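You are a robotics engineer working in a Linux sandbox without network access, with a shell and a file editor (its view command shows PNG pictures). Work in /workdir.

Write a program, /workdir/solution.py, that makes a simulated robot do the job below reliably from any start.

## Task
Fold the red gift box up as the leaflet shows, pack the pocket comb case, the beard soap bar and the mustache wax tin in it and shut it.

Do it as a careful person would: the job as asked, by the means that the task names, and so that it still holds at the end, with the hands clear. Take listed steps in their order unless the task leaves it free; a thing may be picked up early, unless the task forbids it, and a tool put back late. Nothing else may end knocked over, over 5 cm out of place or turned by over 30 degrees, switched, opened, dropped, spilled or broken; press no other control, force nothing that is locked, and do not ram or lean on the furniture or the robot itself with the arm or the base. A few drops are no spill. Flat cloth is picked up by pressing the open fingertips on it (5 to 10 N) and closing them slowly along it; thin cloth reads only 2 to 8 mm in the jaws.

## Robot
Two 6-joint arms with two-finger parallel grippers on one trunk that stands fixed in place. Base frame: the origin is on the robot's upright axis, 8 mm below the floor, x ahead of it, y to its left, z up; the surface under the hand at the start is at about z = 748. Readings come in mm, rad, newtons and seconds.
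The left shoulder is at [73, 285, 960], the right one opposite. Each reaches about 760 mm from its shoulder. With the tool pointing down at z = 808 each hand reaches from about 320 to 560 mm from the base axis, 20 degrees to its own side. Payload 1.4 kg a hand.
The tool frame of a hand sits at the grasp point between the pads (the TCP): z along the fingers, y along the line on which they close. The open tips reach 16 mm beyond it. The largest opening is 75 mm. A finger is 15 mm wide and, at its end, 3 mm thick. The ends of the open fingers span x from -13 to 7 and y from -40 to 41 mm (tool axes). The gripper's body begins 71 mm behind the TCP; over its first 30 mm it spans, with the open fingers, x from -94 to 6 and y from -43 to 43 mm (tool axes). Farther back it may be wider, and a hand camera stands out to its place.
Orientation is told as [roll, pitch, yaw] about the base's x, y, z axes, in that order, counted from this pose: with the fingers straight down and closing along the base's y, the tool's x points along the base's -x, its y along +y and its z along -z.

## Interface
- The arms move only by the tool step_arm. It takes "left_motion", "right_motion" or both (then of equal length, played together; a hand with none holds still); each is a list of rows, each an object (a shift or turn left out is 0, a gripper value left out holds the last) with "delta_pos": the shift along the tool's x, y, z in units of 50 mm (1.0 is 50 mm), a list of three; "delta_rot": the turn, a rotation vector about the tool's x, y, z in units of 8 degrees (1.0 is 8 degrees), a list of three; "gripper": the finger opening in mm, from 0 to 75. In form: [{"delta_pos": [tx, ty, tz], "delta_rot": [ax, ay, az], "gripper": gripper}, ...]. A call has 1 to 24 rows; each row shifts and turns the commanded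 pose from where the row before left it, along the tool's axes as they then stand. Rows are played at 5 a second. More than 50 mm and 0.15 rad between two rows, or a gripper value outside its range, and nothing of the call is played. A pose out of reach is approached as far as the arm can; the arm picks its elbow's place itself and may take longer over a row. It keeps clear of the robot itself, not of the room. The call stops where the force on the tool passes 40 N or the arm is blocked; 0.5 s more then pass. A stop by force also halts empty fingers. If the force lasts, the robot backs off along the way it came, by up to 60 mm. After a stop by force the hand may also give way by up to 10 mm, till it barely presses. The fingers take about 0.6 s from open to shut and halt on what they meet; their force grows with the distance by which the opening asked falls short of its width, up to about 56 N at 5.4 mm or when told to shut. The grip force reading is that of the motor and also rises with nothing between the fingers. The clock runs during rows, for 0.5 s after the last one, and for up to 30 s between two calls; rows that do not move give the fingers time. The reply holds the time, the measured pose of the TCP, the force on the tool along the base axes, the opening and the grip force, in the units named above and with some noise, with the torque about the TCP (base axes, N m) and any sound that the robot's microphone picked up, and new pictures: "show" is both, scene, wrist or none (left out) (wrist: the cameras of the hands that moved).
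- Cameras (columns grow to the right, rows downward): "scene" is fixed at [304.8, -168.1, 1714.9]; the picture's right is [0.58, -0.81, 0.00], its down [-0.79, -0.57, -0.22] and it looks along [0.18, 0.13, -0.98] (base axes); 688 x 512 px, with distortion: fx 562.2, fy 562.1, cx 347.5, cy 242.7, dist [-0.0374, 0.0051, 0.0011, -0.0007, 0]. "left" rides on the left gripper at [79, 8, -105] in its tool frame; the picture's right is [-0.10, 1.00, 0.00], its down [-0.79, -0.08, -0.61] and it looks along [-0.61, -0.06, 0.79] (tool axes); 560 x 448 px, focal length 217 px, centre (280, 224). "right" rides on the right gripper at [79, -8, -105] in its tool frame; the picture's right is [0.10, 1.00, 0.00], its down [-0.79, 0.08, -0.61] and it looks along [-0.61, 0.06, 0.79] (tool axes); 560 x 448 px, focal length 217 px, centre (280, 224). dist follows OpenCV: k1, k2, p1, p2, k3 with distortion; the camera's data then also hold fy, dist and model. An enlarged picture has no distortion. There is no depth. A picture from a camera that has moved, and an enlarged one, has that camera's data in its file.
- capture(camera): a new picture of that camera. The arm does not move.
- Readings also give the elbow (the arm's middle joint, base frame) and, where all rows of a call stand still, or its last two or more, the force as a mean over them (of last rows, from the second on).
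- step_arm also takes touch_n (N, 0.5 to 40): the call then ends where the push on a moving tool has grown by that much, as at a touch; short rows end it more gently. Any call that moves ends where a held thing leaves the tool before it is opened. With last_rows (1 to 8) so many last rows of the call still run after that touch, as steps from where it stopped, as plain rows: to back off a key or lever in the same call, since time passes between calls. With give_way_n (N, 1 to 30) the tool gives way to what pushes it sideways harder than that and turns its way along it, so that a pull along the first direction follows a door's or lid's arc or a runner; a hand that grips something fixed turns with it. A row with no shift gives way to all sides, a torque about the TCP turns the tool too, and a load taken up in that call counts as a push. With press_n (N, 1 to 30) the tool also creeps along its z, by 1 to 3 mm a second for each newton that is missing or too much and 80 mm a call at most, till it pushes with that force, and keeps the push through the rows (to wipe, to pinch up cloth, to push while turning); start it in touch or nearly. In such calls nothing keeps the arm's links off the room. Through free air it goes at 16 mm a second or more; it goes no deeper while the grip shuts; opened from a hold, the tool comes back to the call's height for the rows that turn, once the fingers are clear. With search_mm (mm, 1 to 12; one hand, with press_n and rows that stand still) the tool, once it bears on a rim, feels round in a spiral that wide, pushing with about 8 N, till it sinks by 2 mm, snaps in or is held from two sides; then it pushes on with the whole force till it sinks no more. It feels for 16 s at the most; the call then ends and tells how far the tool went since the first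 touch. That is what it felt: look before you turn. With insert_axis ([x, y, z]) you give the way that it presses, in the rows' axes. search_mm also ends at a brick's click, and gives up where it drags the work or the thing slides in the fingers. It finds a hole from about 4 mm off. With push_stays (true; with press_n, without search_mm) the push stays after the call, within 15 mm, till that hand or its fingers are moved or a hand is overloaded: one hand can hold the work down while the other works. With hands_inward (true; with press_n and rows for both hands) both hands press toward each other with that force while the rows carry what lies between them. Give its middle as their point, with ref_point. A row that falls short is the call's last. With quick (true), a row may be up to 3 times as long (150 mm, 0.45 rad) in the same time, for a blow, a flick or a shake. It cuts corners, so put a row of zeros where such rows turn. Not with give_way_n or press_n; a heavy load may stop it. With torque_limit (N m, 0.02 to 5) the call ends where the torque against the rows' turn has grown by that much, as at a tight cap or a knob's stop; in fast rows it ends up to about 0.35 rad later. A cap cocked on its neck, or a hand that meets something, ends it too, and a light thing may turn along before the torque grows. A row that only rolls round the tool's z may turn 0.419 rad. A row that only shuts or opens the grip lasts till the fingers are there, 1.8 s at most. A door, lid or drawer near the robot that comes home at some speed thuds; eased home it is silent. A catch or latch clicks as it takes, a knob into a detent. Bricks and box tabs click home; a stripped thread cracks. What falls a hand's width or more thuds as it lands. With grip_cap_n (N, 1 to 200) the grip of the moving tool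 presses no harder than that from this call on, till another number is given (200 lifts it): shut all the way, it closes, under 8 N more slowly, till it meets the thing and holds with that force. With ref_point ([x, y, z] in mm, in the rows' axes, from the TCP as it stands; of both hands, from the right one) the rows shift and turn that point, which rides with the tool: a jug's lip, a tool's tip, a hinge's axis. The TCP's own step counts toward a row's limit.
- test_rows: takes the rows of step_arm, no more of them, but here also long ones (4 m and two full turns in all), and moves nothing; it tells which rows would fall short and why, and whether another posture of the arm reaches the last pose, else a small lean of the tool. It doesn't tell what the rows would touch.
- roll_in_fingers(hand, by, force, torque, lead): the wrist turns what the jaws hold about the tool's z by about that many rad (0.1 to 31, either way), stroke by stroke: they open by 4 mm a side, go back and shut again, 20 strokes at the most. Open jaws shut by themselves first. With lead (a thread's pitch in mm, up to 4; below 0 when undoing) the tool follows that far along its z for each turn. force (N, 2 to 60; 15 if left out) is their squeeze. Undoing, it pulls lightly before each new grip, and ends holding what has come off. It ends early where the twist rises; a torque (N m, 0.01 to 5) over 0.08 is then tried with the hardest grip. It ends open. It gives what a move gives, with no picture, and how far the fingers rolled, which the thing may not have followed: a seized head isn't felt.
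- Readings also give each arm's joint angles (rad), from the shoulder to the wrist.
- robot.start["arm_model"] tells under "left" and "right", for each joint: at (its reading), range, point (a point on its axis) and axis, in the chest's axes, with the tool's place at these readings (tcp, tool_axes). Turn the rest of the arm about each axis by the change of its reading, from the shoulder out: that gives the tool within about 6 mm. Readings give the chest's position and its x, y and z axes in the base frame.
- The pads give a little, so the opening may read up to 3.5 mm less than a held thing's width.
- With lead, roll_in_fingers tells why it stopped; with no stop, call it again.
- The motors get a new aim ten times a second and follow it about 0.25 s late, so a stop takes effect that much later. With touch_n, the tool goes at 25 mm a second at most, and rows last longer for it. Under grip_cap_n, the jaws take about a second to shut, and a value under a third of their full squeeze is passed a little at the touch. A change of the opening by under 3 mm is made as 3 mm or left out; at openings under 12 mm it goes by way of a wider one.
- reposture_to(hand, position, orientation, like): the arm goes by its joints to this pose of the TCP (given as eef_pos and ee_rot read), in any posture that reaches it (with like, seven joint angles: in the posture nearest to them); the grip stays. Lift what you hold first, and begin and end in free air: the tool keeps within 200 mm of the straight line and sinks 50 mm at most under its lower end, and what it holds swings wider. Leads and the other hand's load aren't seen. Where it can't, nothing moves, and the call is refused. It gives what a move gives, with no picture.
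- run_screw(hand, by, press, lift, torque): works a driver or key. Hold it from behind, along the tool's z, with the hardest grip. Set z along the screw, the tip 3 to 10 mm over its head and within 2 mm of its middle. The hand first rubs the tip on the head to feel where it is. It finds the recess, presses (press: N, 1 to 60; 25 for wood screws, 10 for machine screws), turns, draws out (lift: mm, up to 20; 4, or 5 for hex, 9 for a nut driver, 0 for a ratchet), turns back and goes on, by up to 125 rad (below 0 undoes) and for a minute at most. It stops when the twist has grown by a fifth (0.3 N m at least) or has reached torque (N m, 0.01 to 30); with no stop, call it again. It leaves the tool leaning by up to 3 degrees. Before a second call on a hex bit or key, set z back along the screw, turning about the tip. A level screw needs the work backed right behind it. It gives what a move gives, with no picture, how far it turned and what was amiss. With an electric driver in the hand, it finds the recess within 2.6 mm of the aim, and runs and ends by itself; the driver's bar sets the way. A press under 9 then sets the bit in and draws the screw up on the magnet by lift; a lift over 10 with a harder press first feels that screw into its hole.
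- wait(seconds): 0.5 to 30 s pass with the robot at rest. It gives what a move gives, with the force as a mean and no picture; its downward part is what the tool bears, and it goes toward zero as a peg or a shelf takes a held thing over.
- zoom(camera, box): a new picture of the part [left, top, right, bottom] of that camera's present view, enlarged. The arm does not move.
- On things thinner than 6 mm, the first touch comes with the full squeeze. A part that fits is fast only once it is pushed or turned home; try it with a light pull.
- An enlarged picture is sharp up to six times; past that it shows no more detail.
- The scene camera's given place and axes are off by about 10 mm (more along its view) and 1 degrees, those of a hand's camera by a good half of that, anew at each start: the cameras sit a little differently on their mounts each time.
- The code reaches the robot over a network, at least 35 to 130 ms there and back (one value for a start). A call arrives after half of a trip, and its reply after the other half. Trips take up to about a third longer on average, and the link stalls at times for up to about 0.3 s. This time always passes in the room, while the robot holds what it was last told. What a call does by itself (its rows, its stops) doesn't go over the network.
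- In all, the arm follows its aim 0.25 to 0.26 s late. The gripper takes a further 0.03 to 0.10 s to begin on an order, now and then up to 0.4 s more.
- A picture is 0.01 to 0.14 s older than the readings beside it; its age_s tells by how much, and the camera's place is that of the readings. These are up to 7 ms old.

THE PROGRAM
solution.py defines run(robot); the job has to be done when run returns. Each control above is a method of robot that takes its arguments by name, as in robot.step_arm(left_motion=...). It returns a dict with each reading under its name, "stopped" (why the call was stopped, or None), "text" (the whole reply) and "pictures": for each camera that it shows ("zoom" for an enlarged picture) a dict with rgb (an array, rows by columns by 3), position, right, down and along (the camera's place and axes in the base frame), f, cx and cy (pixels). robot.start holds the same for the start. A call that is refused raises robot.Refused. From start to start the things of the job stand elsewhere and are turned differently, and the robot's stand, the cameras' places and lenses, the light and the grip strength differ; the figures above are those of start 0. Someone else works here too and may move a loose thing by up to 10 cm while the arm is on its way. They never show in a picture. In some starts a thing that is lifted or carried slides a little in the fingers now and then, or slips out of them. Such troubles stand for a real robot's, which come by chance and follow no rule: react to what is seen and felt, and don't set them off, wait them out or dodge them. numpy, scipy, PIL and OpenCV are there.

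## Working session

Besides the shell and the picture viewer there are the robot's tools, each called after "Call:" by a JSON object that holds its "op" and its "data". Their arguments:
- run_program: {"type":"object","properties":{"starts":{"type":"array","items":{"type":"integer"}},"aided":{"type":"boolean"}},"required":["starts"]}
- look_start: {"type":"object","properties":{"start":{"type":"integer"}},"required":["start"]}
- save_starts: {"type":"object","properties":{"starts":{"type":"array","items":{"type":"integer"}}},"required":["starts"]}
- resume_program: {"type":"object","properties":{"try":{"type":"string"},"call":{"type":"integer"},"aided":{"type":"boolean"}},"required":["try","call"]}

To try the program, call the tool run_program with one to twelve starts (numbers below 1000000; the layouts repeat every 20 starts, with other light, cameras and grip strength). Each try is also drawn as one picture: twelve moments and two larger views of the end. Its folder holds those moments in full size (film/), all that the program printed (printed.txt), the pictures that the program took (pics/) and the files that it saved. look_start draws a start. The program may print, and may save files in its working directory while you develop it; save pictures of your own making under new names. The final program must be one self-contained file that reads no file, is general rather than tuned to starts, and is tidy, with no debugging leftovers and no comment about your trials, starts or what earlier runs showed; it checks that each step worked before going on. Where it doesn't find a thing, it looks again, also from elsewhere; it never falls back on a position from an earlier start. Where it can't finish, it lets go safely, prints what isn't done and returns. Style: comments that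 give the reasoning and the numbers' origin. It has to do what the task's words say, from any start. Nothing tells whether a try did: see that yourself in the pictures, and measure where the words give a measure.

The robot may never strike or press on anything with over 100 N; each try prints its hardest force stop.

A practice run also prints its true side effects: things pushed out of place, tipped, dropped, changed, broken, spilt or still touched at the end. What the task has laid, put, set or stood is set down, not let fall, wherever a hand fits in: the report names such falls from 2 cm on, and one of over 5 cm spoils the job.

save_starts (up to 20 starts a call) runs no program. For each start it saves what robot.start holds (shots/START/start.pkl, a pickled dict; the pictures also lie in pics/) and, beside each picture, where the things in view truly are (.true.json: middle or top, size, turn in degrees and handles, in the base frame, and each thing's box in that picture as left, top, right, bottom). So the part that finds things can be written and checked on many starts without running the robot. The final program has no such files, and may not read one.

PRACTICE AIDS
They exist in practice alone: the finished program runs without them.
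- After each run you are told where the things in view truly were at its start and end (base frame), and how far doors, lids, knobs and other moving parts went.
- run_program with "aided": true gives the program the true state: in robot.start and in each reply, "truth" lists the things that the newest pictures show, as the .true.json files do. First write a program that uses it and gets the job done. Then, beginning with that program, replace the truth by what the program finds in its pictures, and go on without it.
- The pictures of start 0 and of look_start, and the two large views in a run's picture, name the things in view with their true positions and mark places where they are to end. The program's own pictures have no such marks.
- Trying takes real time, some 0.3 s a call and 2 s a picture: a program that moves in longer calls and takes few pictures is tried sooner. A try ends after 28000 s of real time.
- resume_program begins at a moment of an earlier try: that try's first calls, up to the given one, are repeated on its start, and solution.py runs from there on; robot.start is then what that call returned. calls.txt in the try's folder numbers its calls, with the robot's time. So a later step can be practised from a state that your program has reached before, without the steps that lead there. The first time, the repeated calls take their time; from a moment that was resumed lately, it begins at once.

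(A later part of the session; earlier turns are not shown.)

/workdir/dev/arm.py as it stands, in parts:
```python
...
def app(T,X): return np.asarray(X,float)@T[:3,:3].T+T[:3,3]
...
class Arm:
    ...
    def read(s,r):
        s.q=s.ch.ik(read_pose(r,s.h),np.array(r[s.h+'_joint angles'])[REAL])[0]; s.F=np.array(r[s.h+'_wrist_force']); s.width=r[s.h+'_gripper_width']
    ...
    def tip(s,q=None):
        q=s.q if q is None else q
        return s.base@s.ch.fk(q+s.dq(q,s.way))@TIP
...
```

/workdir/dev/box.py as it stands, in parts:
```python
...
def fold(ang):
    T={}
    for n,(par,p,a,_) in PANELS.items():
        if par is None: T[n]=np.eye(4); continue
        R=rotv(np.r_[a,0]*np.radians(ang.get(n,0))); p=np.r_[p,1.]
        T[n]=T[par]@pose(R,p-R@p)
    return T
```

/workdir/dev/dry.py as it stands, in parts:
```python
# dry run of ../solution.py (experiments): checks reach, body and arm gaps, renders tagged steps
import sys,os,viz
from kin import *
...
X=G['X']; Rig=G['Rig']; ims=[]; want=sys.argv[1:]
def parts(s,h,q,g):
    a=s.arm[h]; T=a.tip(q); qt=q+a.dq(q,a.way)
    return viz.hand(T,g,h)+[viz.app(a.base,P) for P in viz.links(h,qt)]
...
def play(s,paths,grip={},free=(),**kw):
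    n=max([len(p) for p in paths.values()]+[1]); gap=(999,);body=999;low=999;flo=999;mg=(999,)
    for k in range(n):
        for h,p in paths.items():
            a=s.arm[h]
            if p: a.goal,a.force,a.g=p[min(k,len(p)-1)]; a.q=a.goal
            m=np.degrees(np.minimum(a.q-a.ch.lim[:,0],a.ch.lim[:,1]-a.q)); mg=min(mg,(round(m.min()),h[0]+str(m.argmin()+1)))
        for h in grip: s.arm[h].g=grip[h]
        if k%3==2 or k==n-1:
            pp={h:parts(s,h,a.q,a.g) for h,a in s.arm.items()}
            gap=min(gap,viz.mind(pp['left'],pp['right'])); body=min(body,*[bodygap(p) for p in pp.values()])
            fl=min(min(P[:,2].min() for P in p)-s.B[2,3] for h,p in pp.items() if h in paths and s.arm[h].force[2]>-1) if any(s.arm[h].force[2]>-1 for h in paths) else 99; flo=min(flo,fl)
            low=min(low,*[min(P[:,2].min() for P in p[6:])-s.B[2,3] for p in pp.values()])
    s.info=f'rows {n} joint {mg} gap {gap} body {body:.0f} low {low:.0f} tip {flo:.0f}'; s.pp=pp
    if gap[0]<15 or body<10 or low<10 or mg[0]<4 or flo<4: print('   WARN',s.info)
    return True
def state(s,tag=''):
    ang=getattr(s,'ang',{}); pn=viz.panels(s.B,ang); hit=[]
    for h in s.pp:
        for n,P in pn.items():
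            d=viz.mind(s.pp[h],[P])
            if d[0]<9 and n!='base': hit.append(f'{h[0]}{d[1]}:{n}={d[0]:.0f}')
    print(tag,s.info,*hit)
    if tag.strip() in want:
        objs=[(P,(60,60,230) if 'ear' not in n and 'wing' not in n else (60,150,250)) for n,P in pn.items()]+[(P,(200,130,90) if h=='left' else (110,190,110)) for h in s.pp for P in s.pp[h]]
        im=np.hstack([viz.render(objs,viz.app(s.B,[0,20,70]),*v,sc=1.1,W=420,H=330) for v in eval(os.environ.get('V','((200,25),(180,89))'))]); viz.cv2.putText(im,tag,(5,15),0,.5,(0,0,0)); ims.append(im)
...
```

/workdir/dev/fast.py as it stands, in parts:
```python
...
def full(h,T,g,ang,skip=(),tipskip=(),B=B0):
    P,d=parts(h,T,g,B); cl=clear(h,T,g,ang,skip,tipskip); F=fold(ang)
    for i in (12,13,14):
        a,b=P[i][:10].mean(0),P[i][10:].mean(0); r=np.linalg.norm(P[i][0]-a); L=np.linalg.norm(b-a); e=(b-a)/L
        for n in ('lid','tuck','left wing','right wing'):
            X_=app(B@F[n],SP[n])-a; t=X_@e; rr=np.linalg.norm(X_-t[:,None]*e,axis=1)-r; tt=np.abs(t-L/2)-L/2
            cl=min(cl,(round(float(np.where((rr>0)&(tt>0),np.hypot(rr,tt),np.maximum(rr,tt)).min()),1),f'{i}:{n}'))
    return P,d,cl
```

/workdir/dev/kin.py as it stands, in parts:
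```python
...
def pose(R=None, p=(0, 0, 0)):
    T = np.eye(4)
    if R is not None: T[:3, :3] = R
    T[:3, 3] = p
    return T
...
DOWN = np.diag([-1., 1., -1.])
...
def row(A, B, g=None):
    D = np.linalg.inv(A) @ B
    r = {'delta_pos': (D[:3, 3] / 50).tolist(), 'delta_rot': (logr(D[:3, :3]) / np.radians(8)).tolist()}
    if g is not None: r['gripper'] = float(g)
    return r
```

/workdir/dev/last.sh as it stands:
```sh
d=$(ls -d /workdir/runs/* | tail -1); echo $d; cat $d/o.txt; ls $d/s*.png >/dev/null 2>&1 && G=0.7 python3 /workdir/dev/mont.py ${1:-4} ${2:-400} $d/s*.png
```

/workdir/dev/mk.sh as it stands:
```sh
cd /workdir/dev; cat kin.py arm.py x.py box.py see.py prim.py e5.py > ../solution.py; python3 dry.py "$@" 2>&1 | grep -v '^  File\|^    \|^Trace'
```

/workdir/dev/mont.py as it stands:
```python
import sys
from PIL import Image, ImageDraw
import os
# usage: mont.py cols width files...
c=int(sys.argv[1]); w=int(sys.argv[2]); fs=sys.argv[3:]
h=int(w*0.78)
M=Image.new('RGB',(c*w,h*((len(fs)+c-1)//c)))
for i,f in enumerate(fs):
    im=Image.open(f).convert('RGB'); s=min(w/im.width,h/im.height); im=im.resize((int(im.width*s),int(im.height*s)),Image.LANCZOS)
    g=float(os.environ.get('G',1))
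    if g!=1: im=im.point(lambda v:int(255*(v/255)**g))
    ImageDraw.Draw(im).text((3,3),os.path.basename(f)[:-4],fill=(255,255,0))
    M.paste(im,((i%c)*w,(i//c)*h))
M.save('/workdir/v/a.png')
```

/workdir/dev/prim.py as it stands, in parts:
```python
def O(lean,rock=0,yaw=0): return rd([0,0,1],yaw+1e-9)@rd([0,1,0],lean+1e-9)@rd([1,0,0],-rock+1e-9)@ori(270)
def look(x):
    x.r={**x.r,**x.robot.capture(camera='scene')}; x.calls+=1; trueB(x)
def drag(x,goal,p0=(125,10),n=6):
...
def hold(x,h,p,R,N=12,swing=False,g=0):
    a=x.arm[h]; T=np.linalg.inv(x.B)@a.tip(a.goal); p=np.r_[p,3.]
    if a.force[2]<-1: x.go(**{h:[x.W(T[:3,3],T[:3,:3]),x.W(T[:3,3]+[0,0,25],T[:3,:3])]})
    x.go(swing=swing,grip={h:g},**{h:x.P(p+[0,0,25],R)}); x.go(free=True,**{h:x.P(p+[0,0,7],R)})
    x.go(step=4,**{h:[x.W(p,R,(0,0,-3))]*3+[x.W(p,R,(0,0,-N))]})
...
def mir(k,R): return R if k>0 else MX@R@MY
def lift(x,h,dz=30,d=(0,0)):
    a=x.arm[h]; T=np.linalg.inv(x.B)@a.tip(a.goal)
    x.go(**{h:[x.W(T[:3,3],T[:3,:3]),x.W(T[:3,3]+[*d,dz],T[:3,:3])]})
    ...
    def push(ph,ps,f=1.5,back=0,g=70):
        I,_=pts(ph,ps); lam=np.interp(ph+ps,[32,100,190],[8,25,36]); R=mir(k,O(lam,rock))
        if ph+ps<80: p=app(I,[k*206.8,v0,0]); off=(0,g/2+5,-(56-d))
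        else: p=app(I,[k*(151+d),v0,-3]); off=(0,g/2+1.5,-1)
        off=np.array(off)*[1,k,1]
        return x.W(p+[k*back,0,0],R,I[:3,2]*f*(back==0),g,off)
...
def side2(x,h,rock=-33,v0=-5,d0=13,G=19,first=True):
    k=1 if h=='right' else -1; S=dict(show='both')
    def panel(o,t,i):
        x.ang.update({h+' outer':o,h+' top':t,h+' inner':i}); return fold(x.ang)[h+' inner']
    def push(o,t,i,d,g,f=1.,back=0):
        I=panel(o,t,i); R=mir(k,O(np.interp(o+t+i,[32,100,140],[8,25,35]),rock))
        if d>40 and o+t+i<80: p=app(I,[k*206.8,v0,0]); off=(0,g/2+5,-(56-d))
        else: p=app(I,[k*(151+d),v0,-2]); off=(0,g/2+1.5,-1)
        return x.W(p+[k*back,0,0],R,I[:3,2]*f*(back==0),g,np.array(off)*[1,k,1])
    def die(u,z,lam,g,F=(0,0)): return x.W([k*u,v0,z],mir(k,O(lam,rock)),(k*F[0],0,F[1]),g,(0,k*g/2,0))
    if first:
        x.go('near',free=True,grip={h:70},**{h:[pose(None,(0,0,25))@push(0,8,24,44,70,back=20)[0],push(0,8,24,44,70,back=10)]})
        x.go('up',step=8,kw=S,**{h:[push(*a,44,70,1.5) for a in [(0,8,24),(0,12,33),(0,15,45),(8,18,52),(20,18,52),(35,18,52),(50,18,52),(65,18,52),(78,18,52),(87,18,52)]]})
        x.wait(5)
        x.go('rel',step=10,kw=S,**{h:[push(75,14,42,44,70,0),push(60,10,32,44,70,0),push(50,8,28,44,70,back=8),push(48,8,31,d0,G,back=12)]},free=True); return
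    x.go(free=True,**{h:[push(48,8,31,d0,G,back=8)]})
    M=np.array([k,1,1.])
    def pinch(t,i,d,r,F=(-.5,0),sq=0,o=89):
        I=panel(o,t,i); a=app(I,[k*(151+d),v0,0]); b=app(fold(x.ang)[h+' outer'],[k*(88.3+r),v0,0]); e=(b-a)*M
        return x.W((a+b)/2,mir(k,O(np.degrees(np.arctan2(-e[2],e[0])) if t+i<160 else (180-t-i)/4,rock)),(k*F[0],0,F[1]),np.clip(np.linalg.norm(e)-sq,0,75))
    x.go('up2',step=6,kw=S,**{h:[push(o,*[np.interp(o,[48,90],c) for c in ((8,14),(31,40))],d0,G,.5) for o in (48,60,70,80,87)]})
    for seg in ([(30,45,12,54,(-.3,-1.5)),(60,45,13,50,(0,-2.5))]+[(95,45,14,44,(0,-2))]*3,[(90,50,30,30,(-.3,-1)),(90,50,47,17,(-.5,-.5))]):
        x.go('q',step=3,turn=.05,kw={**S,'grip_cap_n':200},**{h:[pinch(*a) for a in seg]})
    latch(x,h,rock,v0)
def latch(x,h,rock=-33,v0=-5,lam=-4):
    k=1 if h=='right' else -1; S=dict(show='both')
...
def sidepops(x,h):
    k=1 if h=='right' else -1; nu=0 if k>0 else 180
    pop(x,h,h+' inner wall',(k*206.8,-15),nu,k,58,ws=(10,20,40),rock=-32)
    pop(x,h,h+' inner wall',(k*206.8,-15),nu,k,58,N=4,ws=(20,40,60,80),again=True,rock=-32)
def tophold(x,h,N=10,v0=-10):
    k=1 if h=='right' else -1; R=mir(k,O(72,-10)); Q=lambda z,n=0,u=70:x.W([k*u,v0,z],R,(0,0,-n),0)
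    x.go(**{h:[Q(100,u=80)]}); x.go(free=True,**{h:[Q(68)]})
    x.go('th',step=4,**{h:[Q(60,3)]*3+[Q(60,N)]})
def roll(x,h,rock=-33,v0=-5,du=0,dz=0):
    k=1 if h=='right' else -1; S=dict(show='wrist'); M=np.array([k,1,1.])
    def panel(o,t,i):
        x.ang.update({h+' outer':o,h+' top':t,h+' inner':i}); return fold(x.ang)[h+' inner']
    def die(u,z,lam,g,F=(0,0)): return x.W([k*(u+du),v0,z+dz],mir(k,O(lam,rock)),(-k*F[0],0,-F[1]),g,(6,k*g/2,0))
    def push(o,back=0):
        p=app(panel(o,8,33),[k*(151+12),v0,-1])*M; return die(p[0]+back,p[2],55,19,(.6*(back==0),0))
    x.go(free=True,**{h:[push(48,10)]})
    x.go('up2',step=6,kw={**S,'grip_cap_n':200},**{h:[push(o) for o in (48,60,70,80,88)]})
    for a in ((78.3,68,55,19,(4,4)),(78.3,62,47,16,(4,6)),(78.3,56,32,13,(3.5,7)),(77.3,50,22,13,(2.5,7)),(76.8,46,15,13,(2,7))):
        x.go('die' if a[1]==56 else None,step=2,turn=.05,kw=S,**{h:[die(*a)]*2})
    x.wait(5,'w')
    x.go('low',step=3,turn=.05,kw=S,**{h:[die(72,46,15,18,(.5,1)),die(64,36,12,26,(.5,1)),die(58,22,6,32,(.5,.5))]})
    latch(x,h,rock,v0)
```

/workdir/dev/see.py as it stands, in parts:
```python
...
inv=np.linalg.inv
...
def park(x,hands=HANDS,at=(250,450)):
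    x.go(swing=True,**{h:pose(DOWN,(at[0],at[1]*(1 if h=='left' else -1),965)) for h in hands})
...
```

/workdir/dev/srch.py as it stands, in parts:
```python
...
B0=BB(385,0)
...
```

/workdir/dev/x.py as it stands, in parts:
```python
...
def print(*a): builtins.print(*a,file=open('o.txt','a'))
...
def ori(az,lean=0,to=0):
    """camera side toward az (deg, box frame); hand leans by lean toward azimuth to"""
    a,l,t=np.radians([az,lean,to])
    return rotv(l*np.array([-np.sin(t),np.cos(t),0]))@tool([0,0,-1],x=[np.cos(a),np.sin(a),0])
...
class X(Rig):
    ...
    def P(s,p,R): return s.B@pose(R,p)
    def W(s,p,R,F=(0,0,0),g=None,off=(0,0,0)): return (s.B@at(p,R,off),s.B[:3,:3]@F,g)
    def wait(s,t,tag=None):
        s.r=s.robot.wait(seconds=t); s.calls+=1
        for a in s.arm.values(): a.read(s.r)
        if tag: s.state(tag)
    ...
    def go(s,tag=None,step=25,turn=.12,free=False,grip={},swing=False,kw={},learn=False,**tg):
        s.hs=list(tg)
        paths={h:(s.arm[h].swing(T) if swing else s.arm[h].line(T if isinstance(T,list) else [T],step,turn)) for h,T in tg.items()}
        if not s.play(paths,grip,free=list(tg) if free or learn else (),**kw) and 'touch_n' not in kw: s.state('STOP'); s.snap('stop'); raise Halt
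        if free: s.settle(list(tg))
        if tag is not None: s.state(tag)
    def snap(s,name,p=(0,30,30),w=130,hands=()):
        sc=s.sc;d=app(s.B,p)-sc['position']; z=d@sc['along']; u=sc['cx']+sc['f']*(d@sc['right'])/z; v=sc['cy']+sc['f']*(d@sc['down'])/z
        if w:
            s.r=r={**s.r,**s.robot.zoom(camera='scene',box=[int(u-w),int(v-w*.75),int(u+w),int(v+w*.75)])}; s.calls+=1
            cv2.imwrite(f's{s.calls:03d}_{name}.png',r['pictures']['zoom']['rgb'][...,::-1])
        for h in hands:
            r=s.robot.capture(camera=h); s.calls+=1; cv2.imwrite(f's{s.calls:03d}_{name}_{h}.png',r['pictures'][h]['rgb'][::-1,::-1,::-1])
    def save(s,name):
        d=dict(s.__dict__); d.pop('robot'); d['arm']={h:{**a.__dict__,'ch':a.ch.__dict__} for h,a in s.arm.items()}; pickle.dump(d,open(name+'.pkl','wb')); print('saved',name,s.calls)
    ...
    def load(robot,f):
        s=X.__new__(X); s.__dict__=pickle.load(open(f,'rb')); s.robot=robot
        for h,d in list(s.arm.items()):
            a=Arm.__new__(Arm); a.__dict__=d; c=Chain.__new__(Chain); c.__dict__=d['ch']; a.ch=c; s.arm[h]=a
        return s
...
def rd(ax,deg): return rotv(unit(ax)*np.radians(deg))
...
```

```bash
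cd /workdir/dev
python3 - <<'E'
s=open('dry.py').read()
s=s.replace("import sys,os,viz","import sys,os,viz,fast,traceback")
s=s.replace("gap=(999,);body","cl=(999,);gap=(999,);body")
s=s.replace("            low=min(low,","""            for h in paths:
                a=s.arm[h]
                if len(paths[h])>1 and a.force[2]>-1: cl=min(cl,(*fast.full(h,np.linalg.inv(s.B)@a.tip(a.goal),int(a.g),A0[0],B=s.B,P=pp[h])[2],h[0],k,n))
            low=min(low,""")
s=s.replace("    return True\ndef state","""    if cl[0]<4 and A0[0]==s.ang and (not cl[1].startswith(('0:','4:','1:','5:')) or not kw): print('   HIT',cl,[f'{f.name}:{f.lineno}' for f in traceback.extract_stack()[1:-2]])
    A0[0]=dict(s.ang)
    return True
A0=[{}]
def state""")
s=s.replace("    print(tag,s.info,*hit)","    if os.environ.get('A'): print(tag,s.info,*hit)")
open('dry.py','w').write(s)
s=open('fast.py').read()
s=s.replace("B=B0):\n    P,d=parts(h,T,g,B);","B=B0,P=None):\n    P,d=parts(h,T,g,B) if P is None else (P,0);")
open('fast.py','w').write(s)
s=open('prim.py').read()
s+='''def via(x,h,R,g=0,p=(215,-40,105)):
    k=1 if h=='right' else -1; a=x.arm[h]; T=inv(x.B)@a.tip(a.goal); p=np.multiply(p,(k,1,1))
    x.go(**{h:[x.P([p[0],T[1,3],p[2]],T[:3,:3])]}); x.go(swing=True,grip={h:g},**{h:x.P(p,R)})
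def basehold(x,h):
    k=1 if h=='right' else -1; R=mir(-k,ori(171,28,198))
    via(x,h,R); x.go(**{h:x.P([k*60,-14,70],R)}); hold(x,h,(k*36,-7),R,12)
def baseoff(x,h):
    k=1 if h=='right' else -1; lift(x,h,72,(k*30,-7))
'''
s=s.replace("    x.go(**{h:[Q(100,u=80)]}); x.go(free=True,**{h:[Q(68)]})","    x.go(grip={h:0},**{h:[Q(90,u=110)]}); x.go(free=True,**{h:[Q(68)]})").replace("O(72,-10)); Q","O(72,-20)); Q")
open('prim.py','w').write(s)
E
cat > e5.py <<'E'
def run(robot):
    x=X.load(robot,'/workdir/runs/079_start2/a.pkl'); P=x.P; x.ang.update({'left outer':90,'left top':90,'left inner':90,'back':87,'front':88,'lid':0})
    basehold(x,'left'); lift(x,'right',40,(30,0)); look(x)
    sidepops(x,'right'); side2(x,'right'); baseoff(x,'left'); via(x,'left',mir(-1,O(72,-20))); tophold(x,'left'); look(x); x.save('b'); roll(x,'right'); x.ang.update({'right outer':90,'right top':90,'right inner':90}); tophold(x,'right',15); lift(x,'right',30,(80,0));lift(x,'left',30,(-80,0)); park(x); look(x); x.state(); x.save('c'); x.snap('c')
E
time sh mk.sh
```

```text
   WARN rows 12 joint (27, 'r3') gap (124.3, 2, 3) body 41 low 45 tip 1
   WARN rows 12 joint (27, 'r3') gap (124.4, 2, 3) body 41 low 45 tip 1
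   HIT (-9.5, '8:right inner', 'r', 11, 12) ['run:622', 'roll:609']
   HIT (-10.7, '8:right inner', 'r', 4, 5) ['run:622', 'roll:610', 'latch:583']
   HIT (-10.7, '8:right inner', 'r', 2, 4) ['run:622', 'roll:610', 'latch:584']
   HIT (-10.7, '8:right inner', 'r', 2, 4) ['run:622', 'roll:610', 'latch:584']
   HIT (-10.7, '8:right inner', 'r', 2, 4) ['run:622', 'roll:610', 'latch:584']
   HIT (-10.9, '8:right inner', 'r', 5, 6) ['run:622', 'roll:610', 'latch:585']
   HIT (-10.9, '8:right inner', 'r', 2, 5) ['run:622', 'roll:610', 'latch:586']
   HIT (-11.1, '8:right inner', 'r', 2, 7) ['run:622', 'roll:610', 'latch:588']
   HIT (-0.6, '0:right inner', 'r', 2, 3) ['run:622', 'roll:610', 'latch:588']
   HIT (3.5, '4:right top', 'r', 5, 9) ['run:622', 'lift:452']
real	0m5.457s
user	0m5.151s
sys	0m0.149s
```

Call:
{"op": "resume_program", "data": {"try": "079_start2", "call": 303, "aided": true}}

```text
start 2: the program ran to its end; ended at 697 s after 79 calls; force stops 0; side effects: none; picture: runs/080_start2/film.png
truly, at the start (base frame, mm): red gift box middle [294.0, -11.0, 740.0], turned -96.0 degrees; pocket comb case middle [451.0, -274.0, 747.0], turned 103.0 degrees; red gift box inside top [298.0, -12.0, 741.0], turned -96.0 degrees; beard soap bar middle [376.0, -442.0, 749.0], turned -41.0 degrees; mustache wax tin middle [416.0, 338.0, 748.0], turned 178.0 degrees; red gift box front wall middle [210.0, -2.0, 740.0], turned to 0.0 degrees (shut 90.0, open 0.0); red gift box left outer wall middle [306.0, 106.0, 740.0], turned to -0.0 degrees (shut 90.0, open 0.0); red gift box left front ear middle [223.0, 107.0, 740.0], turned to -0.0 degrees (shut 90.0, open 0.0); red gift box left wall top middle [310.0, 137.0, 740.0], turned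 to 0.0 degrees (shut 90.0, open 0.0); red gift box right wall top middle [279.0, -159.0, 740.0], turned to 0.0 degrees (shut 90.0, open 0.0); red gift box right inner wall middle [276.0, -190.0, 740.0], turned to 0.0 degrees (shut 90.0, open 0.0); red gift box back wall middle [379.0, -20.0, 740.0], turned to -0.0 degrees (shut 90.0, open 0.0); red gift box right outer wall middle [282.0, -128.0, 740.0], turned to -0.0 degrees (shut 90.0, open 0.0); red gift box left back ear middle [389.0, 90.0, 740.0], turned to 0.0 degrees (shut 90.0, open 0.0); red gift box left inner wall middle [313.0, 167.0, 740.0], turned to 0.0 degrees (shut 90.0, open 0.0); red gift box right back ear middle [366.0, -130.0, 740.0], turned to 0.0 degrees (shut 90.0, open 0.0)
truly, at the end (base frame, mm): red gift box middle [388.0, 7.0, 740.0], turned -92.0 degrees; pocket comb case middle [451.0, -274.0, 747.0], turned 103.0 degrees; red gift box inside top [392.0, 7.0, 741.0], turned -92.0 degrees; beard soap bar middle [376.0, -442.0, 749.0], turned -41.0 degrees; mustache wax tin middle [416.0, 338.0, 748.0], turned 178.0 degrees; red gift box right wall top middle [385.0, -123.0, 784.0], turned to 28.5 degrees (shut 90.0, open 0.0); red gift box right inner wall middle [385.0, -98.0, 798.0], turned to 81.6 degrees (shut 90.0, open 0.0); red gift box left lid wing middle [451.0, 107.0, 855.0], turned to 0.1 degrees (shut 90.0, open 0.0); red gift box right lid wing middle [446.0, -96.0, 855.0], turned to -2.2 degrees (shut 90.0, open 0.0); red gift box left wall top middle [391.0, 93.0, 798.0], turned to 96.3 degrees (shut 90.0, open 0.0); red gift box left front ear middle [358.0, 94.0, 769.0], turned to 89.5 degrees (shut 90.0, open 0.0); red gift box right outer wall middle [385.0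, -102.0, 761.0], turned to 44.9 degrees (shut 90.0, open 0.0); red gift box left outer wall middle [391.0, 95.0, 770.0], turned to 89.6 degrees (shut 90.0, open 0.0); red gift box right front ear middle [354.0, -79.0, 769.0], turned to 89.1 degrees (shut 90.0, open 0.0); red gift box left inner wall middle [391.0, 91.0, 769.0], turned to 84.0 degrees (shut 90.0, open 0.0)
truly, parts that move: red gift box front wall turns from 90 (shut) to 0 (open) degrees: 0 at the start, 0 to 88.1 on the way, 88 at the end; red gift box left outer wall turns from 90 (shut) to 0 (open) degrees: -0 at the start, -0 to 90.6 on the way, 89.6 at the end; red gift box left front ear turns from 90 (shut) to 0 (open) degrees: -0 at the start, -0 to 99 on the way, 89.5 at the end; red gift box left wall top turns from 90 (shut) to 0 (open) degrees: 0 at the start, -0.2 to 102.6 on the way, 96.3 at the end; red gift box right wall top turns from 90 (shut) to 0 (open) degrees: 0 at the start, -0.2 to 55.4 on the way, 28.5 at the end; red gift box right inner wall turns from 90 (shut) to 0 (open) degrees: 0 at the start, 0 to 138.7 on the way, 81.6 at the end; red gift box back wall turns from 90 (shut) to 0 (open) degrees: -0 at the start, -0 to 87.5 on the way, 87.5 at the end; red gift box right outer wall turns from 90 (shut) to 0 (open) degrees: -0 at the start, -0.1 to 90.6 on the way, 44.9 at the end
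```

```bash
cd /workdir; sh dev/last.sh 1 700 | sed 's/[LR][bf]e=9[0-5] //g;s/Rlg=-2//;s/Low=90 Lwt=95//' | cut -c1-175
```

```text
/workdir/runs/080_start2
321 held R[171.9  -8.3  38.7] g50 F[5 1 0] box[0 0 1] y-91 t0 Liw=84 Low=90 Lwt=96 Riw=17 Rwt=16 bw=87 fw=88
right inner wall 6 | [-1.6  0.9] 0 [-10.5  33.5] 17 [ 9.5 22.2] 5
330 held R[143.9 -15.7  51.7] g49 F[ 3 -1  0] box[0 0 1] y-91 t0 Liw=84 Low=90 Lwt=96 Riw=53 Rwt=19 bw=87 fw=88
right inner wall 4 | [2.3 0.9] 5 [-38.5  47.1] 53 [ 9.1 24. ] 28
334 near R[247.4   0.4  14.5] g70 F[ 0  1 -2] box[0 0 1] y-91 t0 Liw=84 Low=90 Lwt=96 Riw=27 Rwt=7 bw=87 fw=88
336 up R[82.6 -3.3 56.9] g70 F[ 1 -1  2] box[0 0 1] y-91 t0 Liw=84 Low=90 Lwt=96 Riw=66 Row=83 Rwt=19 bw=87 fw=88
342 rel R[152.9  -4.9  54.3] g19 F[ 0 -2  1] box[0 0 1] y-91 t0 Liw=84 Low=90 Lwt=96 Riw=37 Row=45 Rwt=8 bw=87 fw=88
350 th L[-68.6 -12.1  58.1] g0 F[ 0 -1 12] box[0 0 1] y-91 t0 Liw=84 Low=90 Lwt=96 Riw=37 Row=45 Rwt=8 bw=87 fw=88
saved b 351
355 up2 R[89.3  0.7 68.3] g19 F[1 0 1] box[0 0 1] y-91 t0 Liw=84 Low=90 Lwt=96 Riw=40  Row=88 Rwt=9 bw=87 fw=88
358 die R[83.8 -2.2 52.4] g12 F[1 2 4] box[0 1 1] y-91 t0 Liw=84 Low=90 Lwt=96 Riw=124  Row=90 Rwt=21 bw=87 fw=88
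361 w R[82.4 -4.4 40.4] g12 F[1 0 5] box[0 0 1] y-91 t0 Liw=84 Low=90 Lwt=96 Riw=137  Row=90 Rwt=24 bw=87 fw=88
362 low R[73.3 -0.  19.6] g31 F[1 0 0] box[0 0 1] y-91 t0 Liw=84 Low=90 Lwt=96 Riw=133 Row=89 Rwt=17 bw=87 fw=88
363 f R[77.8 -1.4 13.6] g24 F[ 2 -1  1] box[0 0 1] y-91 t0 Liw=84 Low=90 Lwt=96 Riw=138 Row=90 Rwt=24 bw=87 fw=88
368 sq R[83.6 -4.3 20. ] g6 F[-2  1 -2] box[-1  0  2] y-92 t0 Liw=84 Low=90 Lwt=96 Riw=127  Row=90 Rwt=53 bw=88 fw=88
369 c2 R[83.7 -4.2 20.6] g6 F[-2  0 -2] box[-1 -1  2] y-92 t0 Liw=84 Low=90 Lwt=96 Riw=125  Row=90 Rwt=54 bw=88 fw=88
370 dn R[82.6 -6.7 14.2] g6 F[-1  0  7] box[-1 -1  1] y-92 t0 Liw=84 Low=90 Lwt=96 Riw=124  Row=90 Rwt=55 bw=88 fw=88
371 dn R[82.4 -6.2  9. ] g6 F[ 0 -1  8] box[-1 -1  1] y-92 t0 Liw=84 Low=90 Lwt=96 Riw=124  Row=90 Rwt=55 bw=88 fw=88
372 open R[83.6 -5.1 13.7] g20 F[ 0  1 -1] box[-1 -1  1] y-92 t0 Liw=84 Low=90 Lwt=96 Riw=124  Row=90 Rwt=47 bw=88 fw=88
373 up R[82.1 -5.8 87.5] g20 F[ 0  0 -1] box[-1 -1  1] y-92 t0 Liw=84 Low=90 Lwt=96 Rfe=89 Riw=82  Row=52 Rwt=30 bw=88 fw=88
377 th R[69.6 -8.9 59.6] g0 F[ 0  0 14] box[-1 -1  1] y-92 t0 Liw=84 Low=90 Lwt=96 Riw=91  Row=51 Rwt=27 bw=88 fw=88
381  L[-434.  -155.6  230.7] g0 F[ 0  0 -1] R[ 458.2 -122.8  226.8] g0 F[-1 -1 -1] box[0 0 1] y-92 t0 Liw=84 Low=90 Lwt=96 Rfe=89 Riw=82  Row=45 Rwt=28 fw=88
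saved c 381
```

```bash
cd /workdir/dev; python3 - <<'E'
s=open('prim.py').read()
a=s.index("        p=app(panel(o,8,33),[k*(151+12)"); b=s.index("    x.wait(5,'w')\n    x.go('low'")
s=s[:a]+'''        p=app(panel(o,8,35),[k*(151+10),v0,-1])*M; return die(p[0]+back,p[2],55,13,(.6*(back==0),0))
    x.go(free=True,**{h:[push(46,10)]})
    x.go('up2',step=6,kw={**S,'grip_cap_n':200},**{h:[push(o) for o in (46,60,70,80,88)]})
    for a in ((81,69,55,13,(3,3)),(81,65,52,13,(4,6)),(81,62,52,13,(5.5,8)),(81,59,50,13,(5.5,8)),(79.5,56,38,13,(4,7)),(77.5,51,24,13,(2.5,6)),(76.8,47,15,13,(2,5))):
        x.go('die',step=1,turn=.05,kw=S,**{h:[die(*a)]*2})
'''+s[b:]
s=s.replace("    latch(x,h,rock,v0)\n","    x.ang.update({h+' outer':90,h+' top':90,h+' inner':90}); latch(x,h,rock,v0)\n")
open('prim.py','w').write(s)
E
cat > e5.py <<'E'
def run(robot):
    x=X.load(robot,'/workdir/runs/080_start2/b.pkl')
    roll(x,'right'); tophold(x,'right',15); lift(x,'right',30,(30,0));lift(x,'left',30,(-30,0)); via(x,'right',DOWN@rd([0,0,1],-90)); via(x,'left',DOWN@rd([0,0,1],-90)); park(x); look(x); x.state(); x.save('c'); x.snap('c')
E
sh mk.sh
```

```text
   HIT (-8.6, '2:right inner', 'r', 10, 11) ['run:621', 'roll:609']
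```

Call:
{"op": "resume_program", "data": {"try": "080_start2", "call": 351, "aided": true}}

```text
start 2: the program ran to its end; ended at 711 s after 41 calls; force stops 0; side effects: none; picture: runs/081_start2/film.png
truly, at the start (base frame, mm): red gift box middle [294.0, -11.0, 740.0], turned -96.0 degrees; pocket comb case middle [451.0, -274.0, 747.0], turned 103.0 degrees; red gift box inside top [298.0, -12.0, 741.0], turned -96.0 degrees; beard soap bar middle [376.0, -442.0, 749.0], turned -41.0 degrees; mustache wax tin middle [416.0, 338.0, 748.0], turned 178.0 degrees; red gift box front wall middle [210.0, -2.0, 740.0], turned to 0.0 degrees (shut 90.0, open 0.0); red gift box left outer wall middle [306.0, 106.0, 740.0], turned to -0.0 degrees (shut 90.0, open 0.0); red gift box left front ear middle [223.0, 107.0, 740.0], turned to -0.0 degrees (shut 90.0, open 0.0); red gift box left wall top middle [310.0, 137.0, 740.0], turned to 0.0 degrees (shut 90.0, open 0.0); red gift box right wall top middle [279.0, -159.0, 740.0], turned to 0.0 degrees (shut 90.0, open 0.0); red gift box right inner wall middle [276.0, -190.0, 740.0], turned to 0.0 degrees (shut 90.0, open 0.0); red gift box back wall middle [379.0, -20.0, 740.0], turned to -0.0 degrees (shut 90.0, open 0.0); red gift box right outer wall middle [282.0, -128.0, 740.0], turned to -0.0 degrees (shut 90.0, open 0.0); red gift box left back ear middle [389.0, 90.0, 740.0], turned to 0.0 degrees (shut 90.0, open 0.0); red gift box left inner wall middle [313.0, 167.0, 740.0], turned to 0.0 degrees (shut 90.0, open 0.0); red gift box right back ear middle [366.0, -130.0, 740.0], turned to 0.0 degrees (shut 90.0, open 0.0)
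truly, at the end (base frame, mm): red gift box middle [398.0, 2.0, 740.0], turned -87.0 degrees; pocket comb case middle [451.0, -274.0, 747.0], turned 103.0 degrees; red gift box inside top [402.0, 2.0, 741.0], turned -87.0 degrees; beard soap bar middle [376.0, -442.0, 749.0], turned -41.0 degrees; mustache wax tin middle [416.0, 338.0, 748.0], turned 178.0 degrees; red gift box right wall top middle [406.0, -122.0, 789.0], turned to 19.1 degrees (shut 90.0, open 0.0); red gift box left lid wing middle [452.0, 107.0, 855.0], turned to 0.1 degrees (shut 90.0, open 0.0); red gift box right inner wall middle [404.0, -98.0, 804.0], turned to 80.4 degrees (shut 90.0, open 0.0); red gift box right lid wing middle [465.0, -96.0, 855.0], turned to -2.2 degrees (shut 90.0, open 0.0); red gift box left wall top middle [393.0, 88.0, 798.0], turned to 96.2 degrees (shut 90.0, open 0.0); red gift box right outer wall middle [405.0, -104.0, 764.0], turned to 52.4 degrees (shut 90.0, open 0.0); red gift box right front ear middle [371.0, -84.0, 769.0], turned to 92.8 degrees (shut 90.0, open 0.0); red gift box left front ear middle [361.0, 86.0, 769.0], turned to 89.5 degrees (shut 90.0, open 0.0); red gift box left outer wall middle [393.0, 90.0, 770.0], turned to 89.6 degrees (shut 90.0, open 0.0); red gift box left inner wall middle [393.0, 86.0, 769.0], turned to 83.8 degrees (shut 90.0, open 0.0)
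truly, parts that move: red gift box front wall turns from 90 (shut) to 0 (open) degrees: 0 at the start, 0 to 87.8 on the way, 87.4 at the end; red gift box left outer wall turns from 90 (shut) to 0 (open) degrees: -0 at the start, -0 to 90.4 on the way, 89.6 at the end; red gift box left front ear turns from 90 (shut) to 0 (open) degrees: -0 at the start, -0 to 90.1 on the way, 89.5 at the end; red gift box left wall top turns from 90 (shut) to 0 (open) degrees: 0 at the start, 0 to 96.3 on the way, 96.2 at the end; red gift box right wall top turns from 90 (shut) to 0 (open) degrees: 0 at the start, -0.2 to 36.8 on the way, 19.1 at the end; red gift box right inner wall turns from 90 (shut) to 0 (open) degrees: 0 at the start, 0 to 136.3 on the way, 80.4 at the end; red gift box back wall turns from 90 (shut) to 0 (open) degrees: -0 at the start, -0 to 87.5 on the way, 87.5 at the end; red gift box right outer wall turns from 90 (shut) to 0 (open) degrees: -0 at the start, -0 to 91.9 on the way, 52.4 at the end
```

```bash
cd /workdir; sh dev/last.sh 1 700 | sed 's/[LR][bf]e=9[0-5] //g;s/Rlg=-2//;s/Liw=84 Low=90 Lwt=96//' | cut -c1-175
```

```text
/workdir/runs/081_start2
357 up2 R[91.4  2.7 71.8] g12 F[ 2 -1  1] box[0 0 1] y-91 t0  Riw=38  Row=87 Rwt=8 bw=87 fw=88
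358 die R[86.3  1.7 66.7] g12 F[ 5 -1  5] box[0 0 1] y-91 t0  Rfe=96 Riw=42  Row=91 Rwt=10 bw=87 fw=88
359 die R[85.9  0.7 65.5] g12 F[ 5 -1  6] box[0 0 1] y-91 t0  Rfe=96 Riw=45  Row=91 Rwt=11 bw=87 fw=88
360 die R[84.8  0.9 64.5] g12 F[ 8 -3 14] box[0 1 1] y-91 t0  Rbe=113 Rfe=118 Riw=45  Row=91 Rwt=11 bw=87 fw=88
361 die R[84.3  1.  64.5] g12 F[ 7 -2 11] box[-1  1  1] y-91 t0  Rbe=114 Rfe=119 Riw=45  Row=91 Rwt=12 bw=87 fw=88
362 die R[82.6  1.  63.9] g12 F[ 8 -4 14] box[-1  1  1] y-91 t0  Rbe=123 Rfe=128 Riw=54  Row=92 Rwt=18 bw=87 fw=88
363 die R[79.5  3.7 63. ] g12 F[ 7 -5 14] box[-3  3  1] y-90 t0  Rbe=128 Rfe=132 Riw=64  Row=92 Rwt=24 bw=87 fw=87
364 die R[77.1  5.4 62. ] g12 F[ 6 -7 18] box[-3  4  1] y-89 t0  Rbe=130 Rfe=133 Riw=66  Row=92 Rwt=33 bw=87 fw=87
365 w R[77.   5.6 62.1] g12 F[ 6 -6 18] box[-3  4  1] y-89 t0  Rbe=130 Rfe=131 Riw=66  Row=92 Rwt=33 bw=87 fw=87
366 low R[59.4 33.8 62.3] g33 F[ 5 -6 18] box[-9 19  1] y-80 t0  Rbe=115 Rfe=115 Riw=61  Row=91 Rwt=30 bw=87 fw=87
367 f R[61.8 34.3 59.4] g26 F[ 4 -4 17] box[-9 19  1] y-80 t0  Rbe=109 Rfe=110 Riw=69  Row=91 Rwt=36 bw=87 fw=87
371 sq R[73.4 34.2 60.3] g4 F[ 1 -3 16] box[-9 19  1] y-80 t0  Riw=136  Row=90 Rwt=26 bw=87 fw=87
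372 c2 R[73.3 34.2 60.4] g5 F[ 3 -3 16] box[-9 19  1] y-80 t0  Riw=136  Row=90 Rwt=26 bw=87 fw=87
373 dn R[73.4 31.8 53.8] g5 F[ 5 -9 29] box[-9 19  1] y-80 t0  Riw=135  Row=90 Rwt=27 bw=87 fw=87
374 dn R[73.5 32.  53.1] g5 F[  5 -10  32] box[-9 19  1] y-80 t0  Riw=134  Row=90 Rwt=28 bw=87 fw=87
375 open R[69.8 35.5 59.8] g20 F[ 3 -6 18] box[-9 19  1] y-80 t0  Rbe=89 Rfe=89 Riw=85  Row=87 Rwt=25 bw=87 fw=87
376 up R[88.3 -5.4 80.7] g20 F[ 1 -1 -1] box[-4  9  1] y-87 t0  Rbe=89 Rfe=89 Riw=81  Row=53 Rwt=19 bw=87 fw=87
383 th R[ 69.7 -12.9  57.4] g0 F[-1  1 15] box[-4  9  1] y-87 t0  Rbe=102 Rfe=102 Riw=96  Row=59 Rwt=20 bw=88 fw=87
391  L[-456.1 -117.5  227.5] g0 F[ 1  0 -1] R[ 436.2 -173.8  230.3] g0 F[0 1 0] box[0 0 1] y-87 t0  Riw=80  Row=52 Rwt=19 fw=87
saved c 391
```

```bash
cd /workdir/dev
python3 - <<'E'
s=open('prim.py').read()
a=s.index("def roll("); b=s.index("def via(")
s=s[:a]+'''def coin(x,h,v0=-10,N=22):
    k=1 if h=='right' else -1; S=dict(show='wrist'); M=np.array([k,1,1.]); R=mir(k,O(78,-20))
    def push(o,t,i,F=(0,0),back=0,d=24):
        x.ang.update({h+' outer':o,h+' top':t,h+' inner':i}); p=app(fold(x.ang)[h+' inner'],[k*(151+d),v0,-1])
        return x.W(p+[k*back,0,0],R,(-k*F[0],0,-F[1]),0,(3,-k*2,0))
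    x.go(grip={h:0},**{h:[push(46,8,33,back=25)]}); x.go(free=True,**{h:[push(46,8,33,back=10)]})
    x.go('up2',step=6,kw=S,**{h:[push(o,8,33,(.6,0)) for o in (46,60,70,80,88)]})
    x.go('flat',step=4,kw=S,**{h:[push(90,15,50,(1.5,1.5)),push(90,20,70,(1.5,3))]})
    for n in (10,15,20,25): x.go('n%d'%n,step=4,kw=S,**{h:[push(90,20,70,(3,n))]*2})
    x.wait(5,'w')
    x.go('rel',step=6,kw=S,**{h:[push(90,20,70,(1,2)),push(88,20,40),push(70,20,40),push(50,20,40),push(50,20,30,back=20)]})
def roll(x,h,rock=-33,v0=-5):
    k=1 if h=='right' else -1; S=dict(show='wrist'); M=np.array([k,1,1.])
    def panel(o,t,i):
        x.ang.update({h+' outer':o,h+' top':t,h+' inner':i}); return fold(x.ang)[h+' inner']
    def pinch(o,t,i,d,r,F=(-.5,0),gap=0):
        I=panel(o,t,i); a=app(I,[k*(151+d),v0,-gap]); b=app(fold(x.ang)[h+' outer'],[k*(88.3+r),v0,0]); e=(b-a)*M
        return x.W((a+b)/2,mir(k,O(np.degrees(np.arctan2(-e[2],e[0])),rock)),(k*F[0],0,F[1]),np.clip(np.linalg.norm(e),0,75),(4,0,0))
    def rear(o,back=0):
        panel(o,50,38); return x.W(app(fold(x.ang)[h+' outer'],[k*(88.3+34),v0,0])+[k*back,0,0],mir(k,O(np.interp(o,[50,90],[55,40]),rock)),(-k*1.*(back==0),0,0),66,(4,-k*33,0))
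    x.go(free=True,**{h:[pose(None,(0,0,25))@rear(48,35)[0],rear(48,10)]},grip={h:66})
    x.go('up3',step=6,kw={**S,'grip_cap_n':200},**{h:[rear(o) for o in (50,60,70,80,89)]})
    for a in ((55,40,40,34),(68,48,40,32),(80,56,40,28),(86,62,42,22)): x.go('q',step=3,turn=.05,kw=S,**{h:[pinch(89,*a,F=(-1,-.7))]*3})
    panel(90,90,90); latch(x,h,rock,v0)
'''+s[b:]
open('prim.py','w').write(s)
E
sed -i "s/    roll(x,'right');/    coin(x,'right'); x.save('a'); roll(x,'right');/" e5.py
sh mk.sh
```

```text
   WARN rows 14 joint (3, 'r4') gap (142.3, 4, 0) body 61 low 43 tip 49
sol.Unreachable: right 3.0 [ 0.2  0.8  2.6 -1.4  0.6  1.2] [381. -71. 819.]
```

Call:
{"op": "resume_program", "data": {"try": "080_start2", "call": 351, "aided": true}}

```text
start 2: the program crashed; ended at 646 s after 7 calls; force stops 0; side effects: gift box right inner is still touched; gift box left roll is still touched; picture: runs/082_start2/film.png
truly, at the start (base frame, mm): red gift box middle [294.0, -11.0, 740.0], turned -96.0 degrees; pocket comb case middle [451.0, -274.0, 747.0], turned 103.0 degrees; red gift box inside top [298.0, -12.0, 741.0], turned -96.0 degrees; beard soap bar middle [376.0, -442.0, 749.0], turned -41.0 degrees; mustache wax tin middle [416.0, 338.0, 748.0], turned 178.0 degrees; red gift box front wall middle [210.0, -2.0, 740.0], turned to 0.0 degrees (shut 90.0, open 0.0); red gift box left outer wall middle [306.0, 106.0, 740.0], turned to -0.0 degrees (shut 90.0, open 0.0); red gift box left front ear middle [223.0, 107.0, 740.0], turned to -0.0 degrees (shut 90.0, open 0.0); red gift box left wall top middle [310.0, 137.0, 740.0], turned to 0.0 degrees (shut 90.0, open 0.0); red gift box right wall top middle [279.0, -159.0, 740.0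], turned to 0.0 degrees (shut 90.0, open 0.0); red gift box right inner wall middle [276.0, -190.0, 740.0], turned to 0.0 degrees (shut 90.0, open 0.0); red gift box back wall middle [379.0, -20.0, 740.0], turned to -0.0 degrees (shut 90.0, open 0.0); red gift box right outer wall middle [282.0, -128.0, 740.0], turned to -0.0 degrees (shut 90.0, open 0.0); red gift box left back ear middle [389.0, 90.0, 740.0], turned to 0.0 degrees (shut 90.0, open 0.0); red gift box left inner wall middle [313.0, 167.0, 740.0], turned to 0.0 degrees (shut 90.0, open 0.0); red gift box right back ear middle [366.0, -130.0, 740.0], turned to 0.0 degrees (shut 90.0, open 0.0)
truly, at the end (base frame, mm): red gift box middle [389.0, -2.0, 740.0], turned -91.0 degrees; pocket comb case middle [451.0, -274.0, 747.0], turned 103.0 degrees; red gift box inside top [393.0, -2.0, 741.0], turned -91.0 degrees; beard soap bar middle [376.0, -442.0, 749.0], turned -41.0 degrees; mustache wax tin middle [416.0, 338.0, 748.0], turned 178.0 degrees; red gift box left wall top middle [391.0, 84.0, 798.0], turned to 96.3 degrees (shut 90.0, open 0.0); red gift box right inner wall middle [388.0, -77.0, 821.0], turned to 47.4 degrees (shut 90.0, open 0.0); red gift box right wall top middle [387.0, -99.0, 800.0], turned to 11.1 degrees (shut 90.0, open 0.0); red gift box left front ear middle [359.0, 85.0, 769.0], turned to 89.7 degrees (shut 90.0, open 0.0); red gift box left inner wall middle [391.0, 82.0, 769.0], turned to 84.1 degrees (shut 90.0, open 0.0); red gift box left outer wall middle [391.0, 86.0, 770.0], turned to 90.2 degrees (shut 90.0, open 0.0); red gift box right outer wall middle [388.0, -95.0, 769.0], turned to 81.2 degrees (shut 90.0, open 0.0); red gift box right front ear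 middle [355.0, -86.0, 769.0], turned to 92.7 degrees (shut 90.0, open 0.0); red gift box left back ear middle [424.0, 83.0, 769.0], turned to 89.7 degrees (shut 90.0, open 0.0); red gift box right back ear middle [420.0, -87.0, 769.0], turned to 94.5 degrees (shut 90.0, open 0.0); red gift box right lid wing middle [448.0, -105.0, 855.0], turned to -2.2 degrees (shut 90.0, open 0.0)
truly, parts that move: red gift box front wall turns from 90 (shut) to 0 (open) degrees: 0 at the start, 0 to 87.8 on the way, 87.8 at the end; red gift box left outer wall turns from 90 (shut) to 0 (open) degrees: -0 at the start, -0 to 90.2 on the way, 90.2 at the end; red gift box left front ear turns from 90 (shut) to 0 (open) degrees: -0 at the start, -0 to 89.7 on the way, 89.7 at the end; red gift box left wall top turns from 90 (shut) to 0 (open) degrees: 0 at the start, 0 to 96.3 on the way, 96.3 at the end; red gift box right wall top turns from 90 (shut) to 0 (open) degrees: 0 at the start, 0 to 11.1 on the way, 11.1 at the end; red gift box right inner wall turns from 90 (shut) to 0 (open) degrees: 0 at the start, 0 to 47.4 on the way, 47.4 at the end; red gift box back wall turns from 90 (shut) to 0 (open) degrees: -0 at the start, -0 to -0 on the way, -0 at the end; red gift box right outer wall turns from 90 (shut) to 0 (open) degrees: -0 at the start, -0 to 81.2 on the way, 81.2 at the end
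Traceback (most recent call last):
  File "solution.py", line 631, in run
    coin(x,'right'); x.save('a'); roll(x,'right'); tophold(x,'right',15); lift(x,'right',30,(30,0));lift(x,'left',30,(-30,0)); via(x,'right',DOWN@rd([0,0,1],-90)); via(x,'left',DOWN@rd([0,0,1],-90)); park(x); look(x); x.state(); x.save('c'); x.snap('c')
    ~~~~^^^^^^^^^^^
  File "solution.py", line 604, in coin
    x.go('flat',step=4,kw=S,**{h:[push(90,15,50,(1.5,1.5)),push(90,20,70,(1.5,3))]})
    ~~~~^^^^^^^^^^^^^^^^^^^^^^^^^^^^^^^^^^^^^^^^^^^^^^^^^^^^^^^^^^^^^^^^^^^^^^^^^^^^
  File "solution.py", line 188, in go
    paths={h:(s.arm[h].swing(T) if swing else s.arm[h].line(T if isinstance(T,list) else [T],step,turn)) for h,T in tg.items()}
                                              ~~~~~~~~~~~~~^^^^^^^^^^^^^^^^^^^^^^^^^^^^^^^^^^^^^^^^^^^^
  File "solution.py", line 101, in line
    t=(i+1)/n; q=s.solve(between(A,B,t),q); out.append((q,FA+t*(FB-FA),gA+t*(gB-gA)))
                 ~~~~~~~^^^^^^^^^^^^^^^^^^
  File "solution.py", line 92, in solve
    if e>1: raise Unreachable(f'{s.h} {e:.1f} {np.round(qt,2)} {np.round(T[:3,3])}')
            ^^^^^^^^^^^^^^^^^^^^^^^^^^^^^^^^^^^^^^^^^^^^^^^^^^^^^^^^^^^^^^^^^^^^^^^^
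<run_path>.Unreachable: right 3.2 [ 0.2  0.8  2.6 -1.4  0.6  1.2] [381. -72. 819.]
```

```bash
cd /workdir; sh dev/last.sh 1 700 | sed 's/[LR][bf]e=9[0-5] //g;s/Rlg=-2//;s/Liw=84 Low=90 Lwt=96//' | cut -c1-175
```

```text
/workdir/runs/082_start2
358 up2 R[77.8 -7.3 84.7] g0 F[ 1 -1  1] box[0 0 1] y-91 t0  Riw=47  Row=81 Rwt=11 bw=87 fw=88
```

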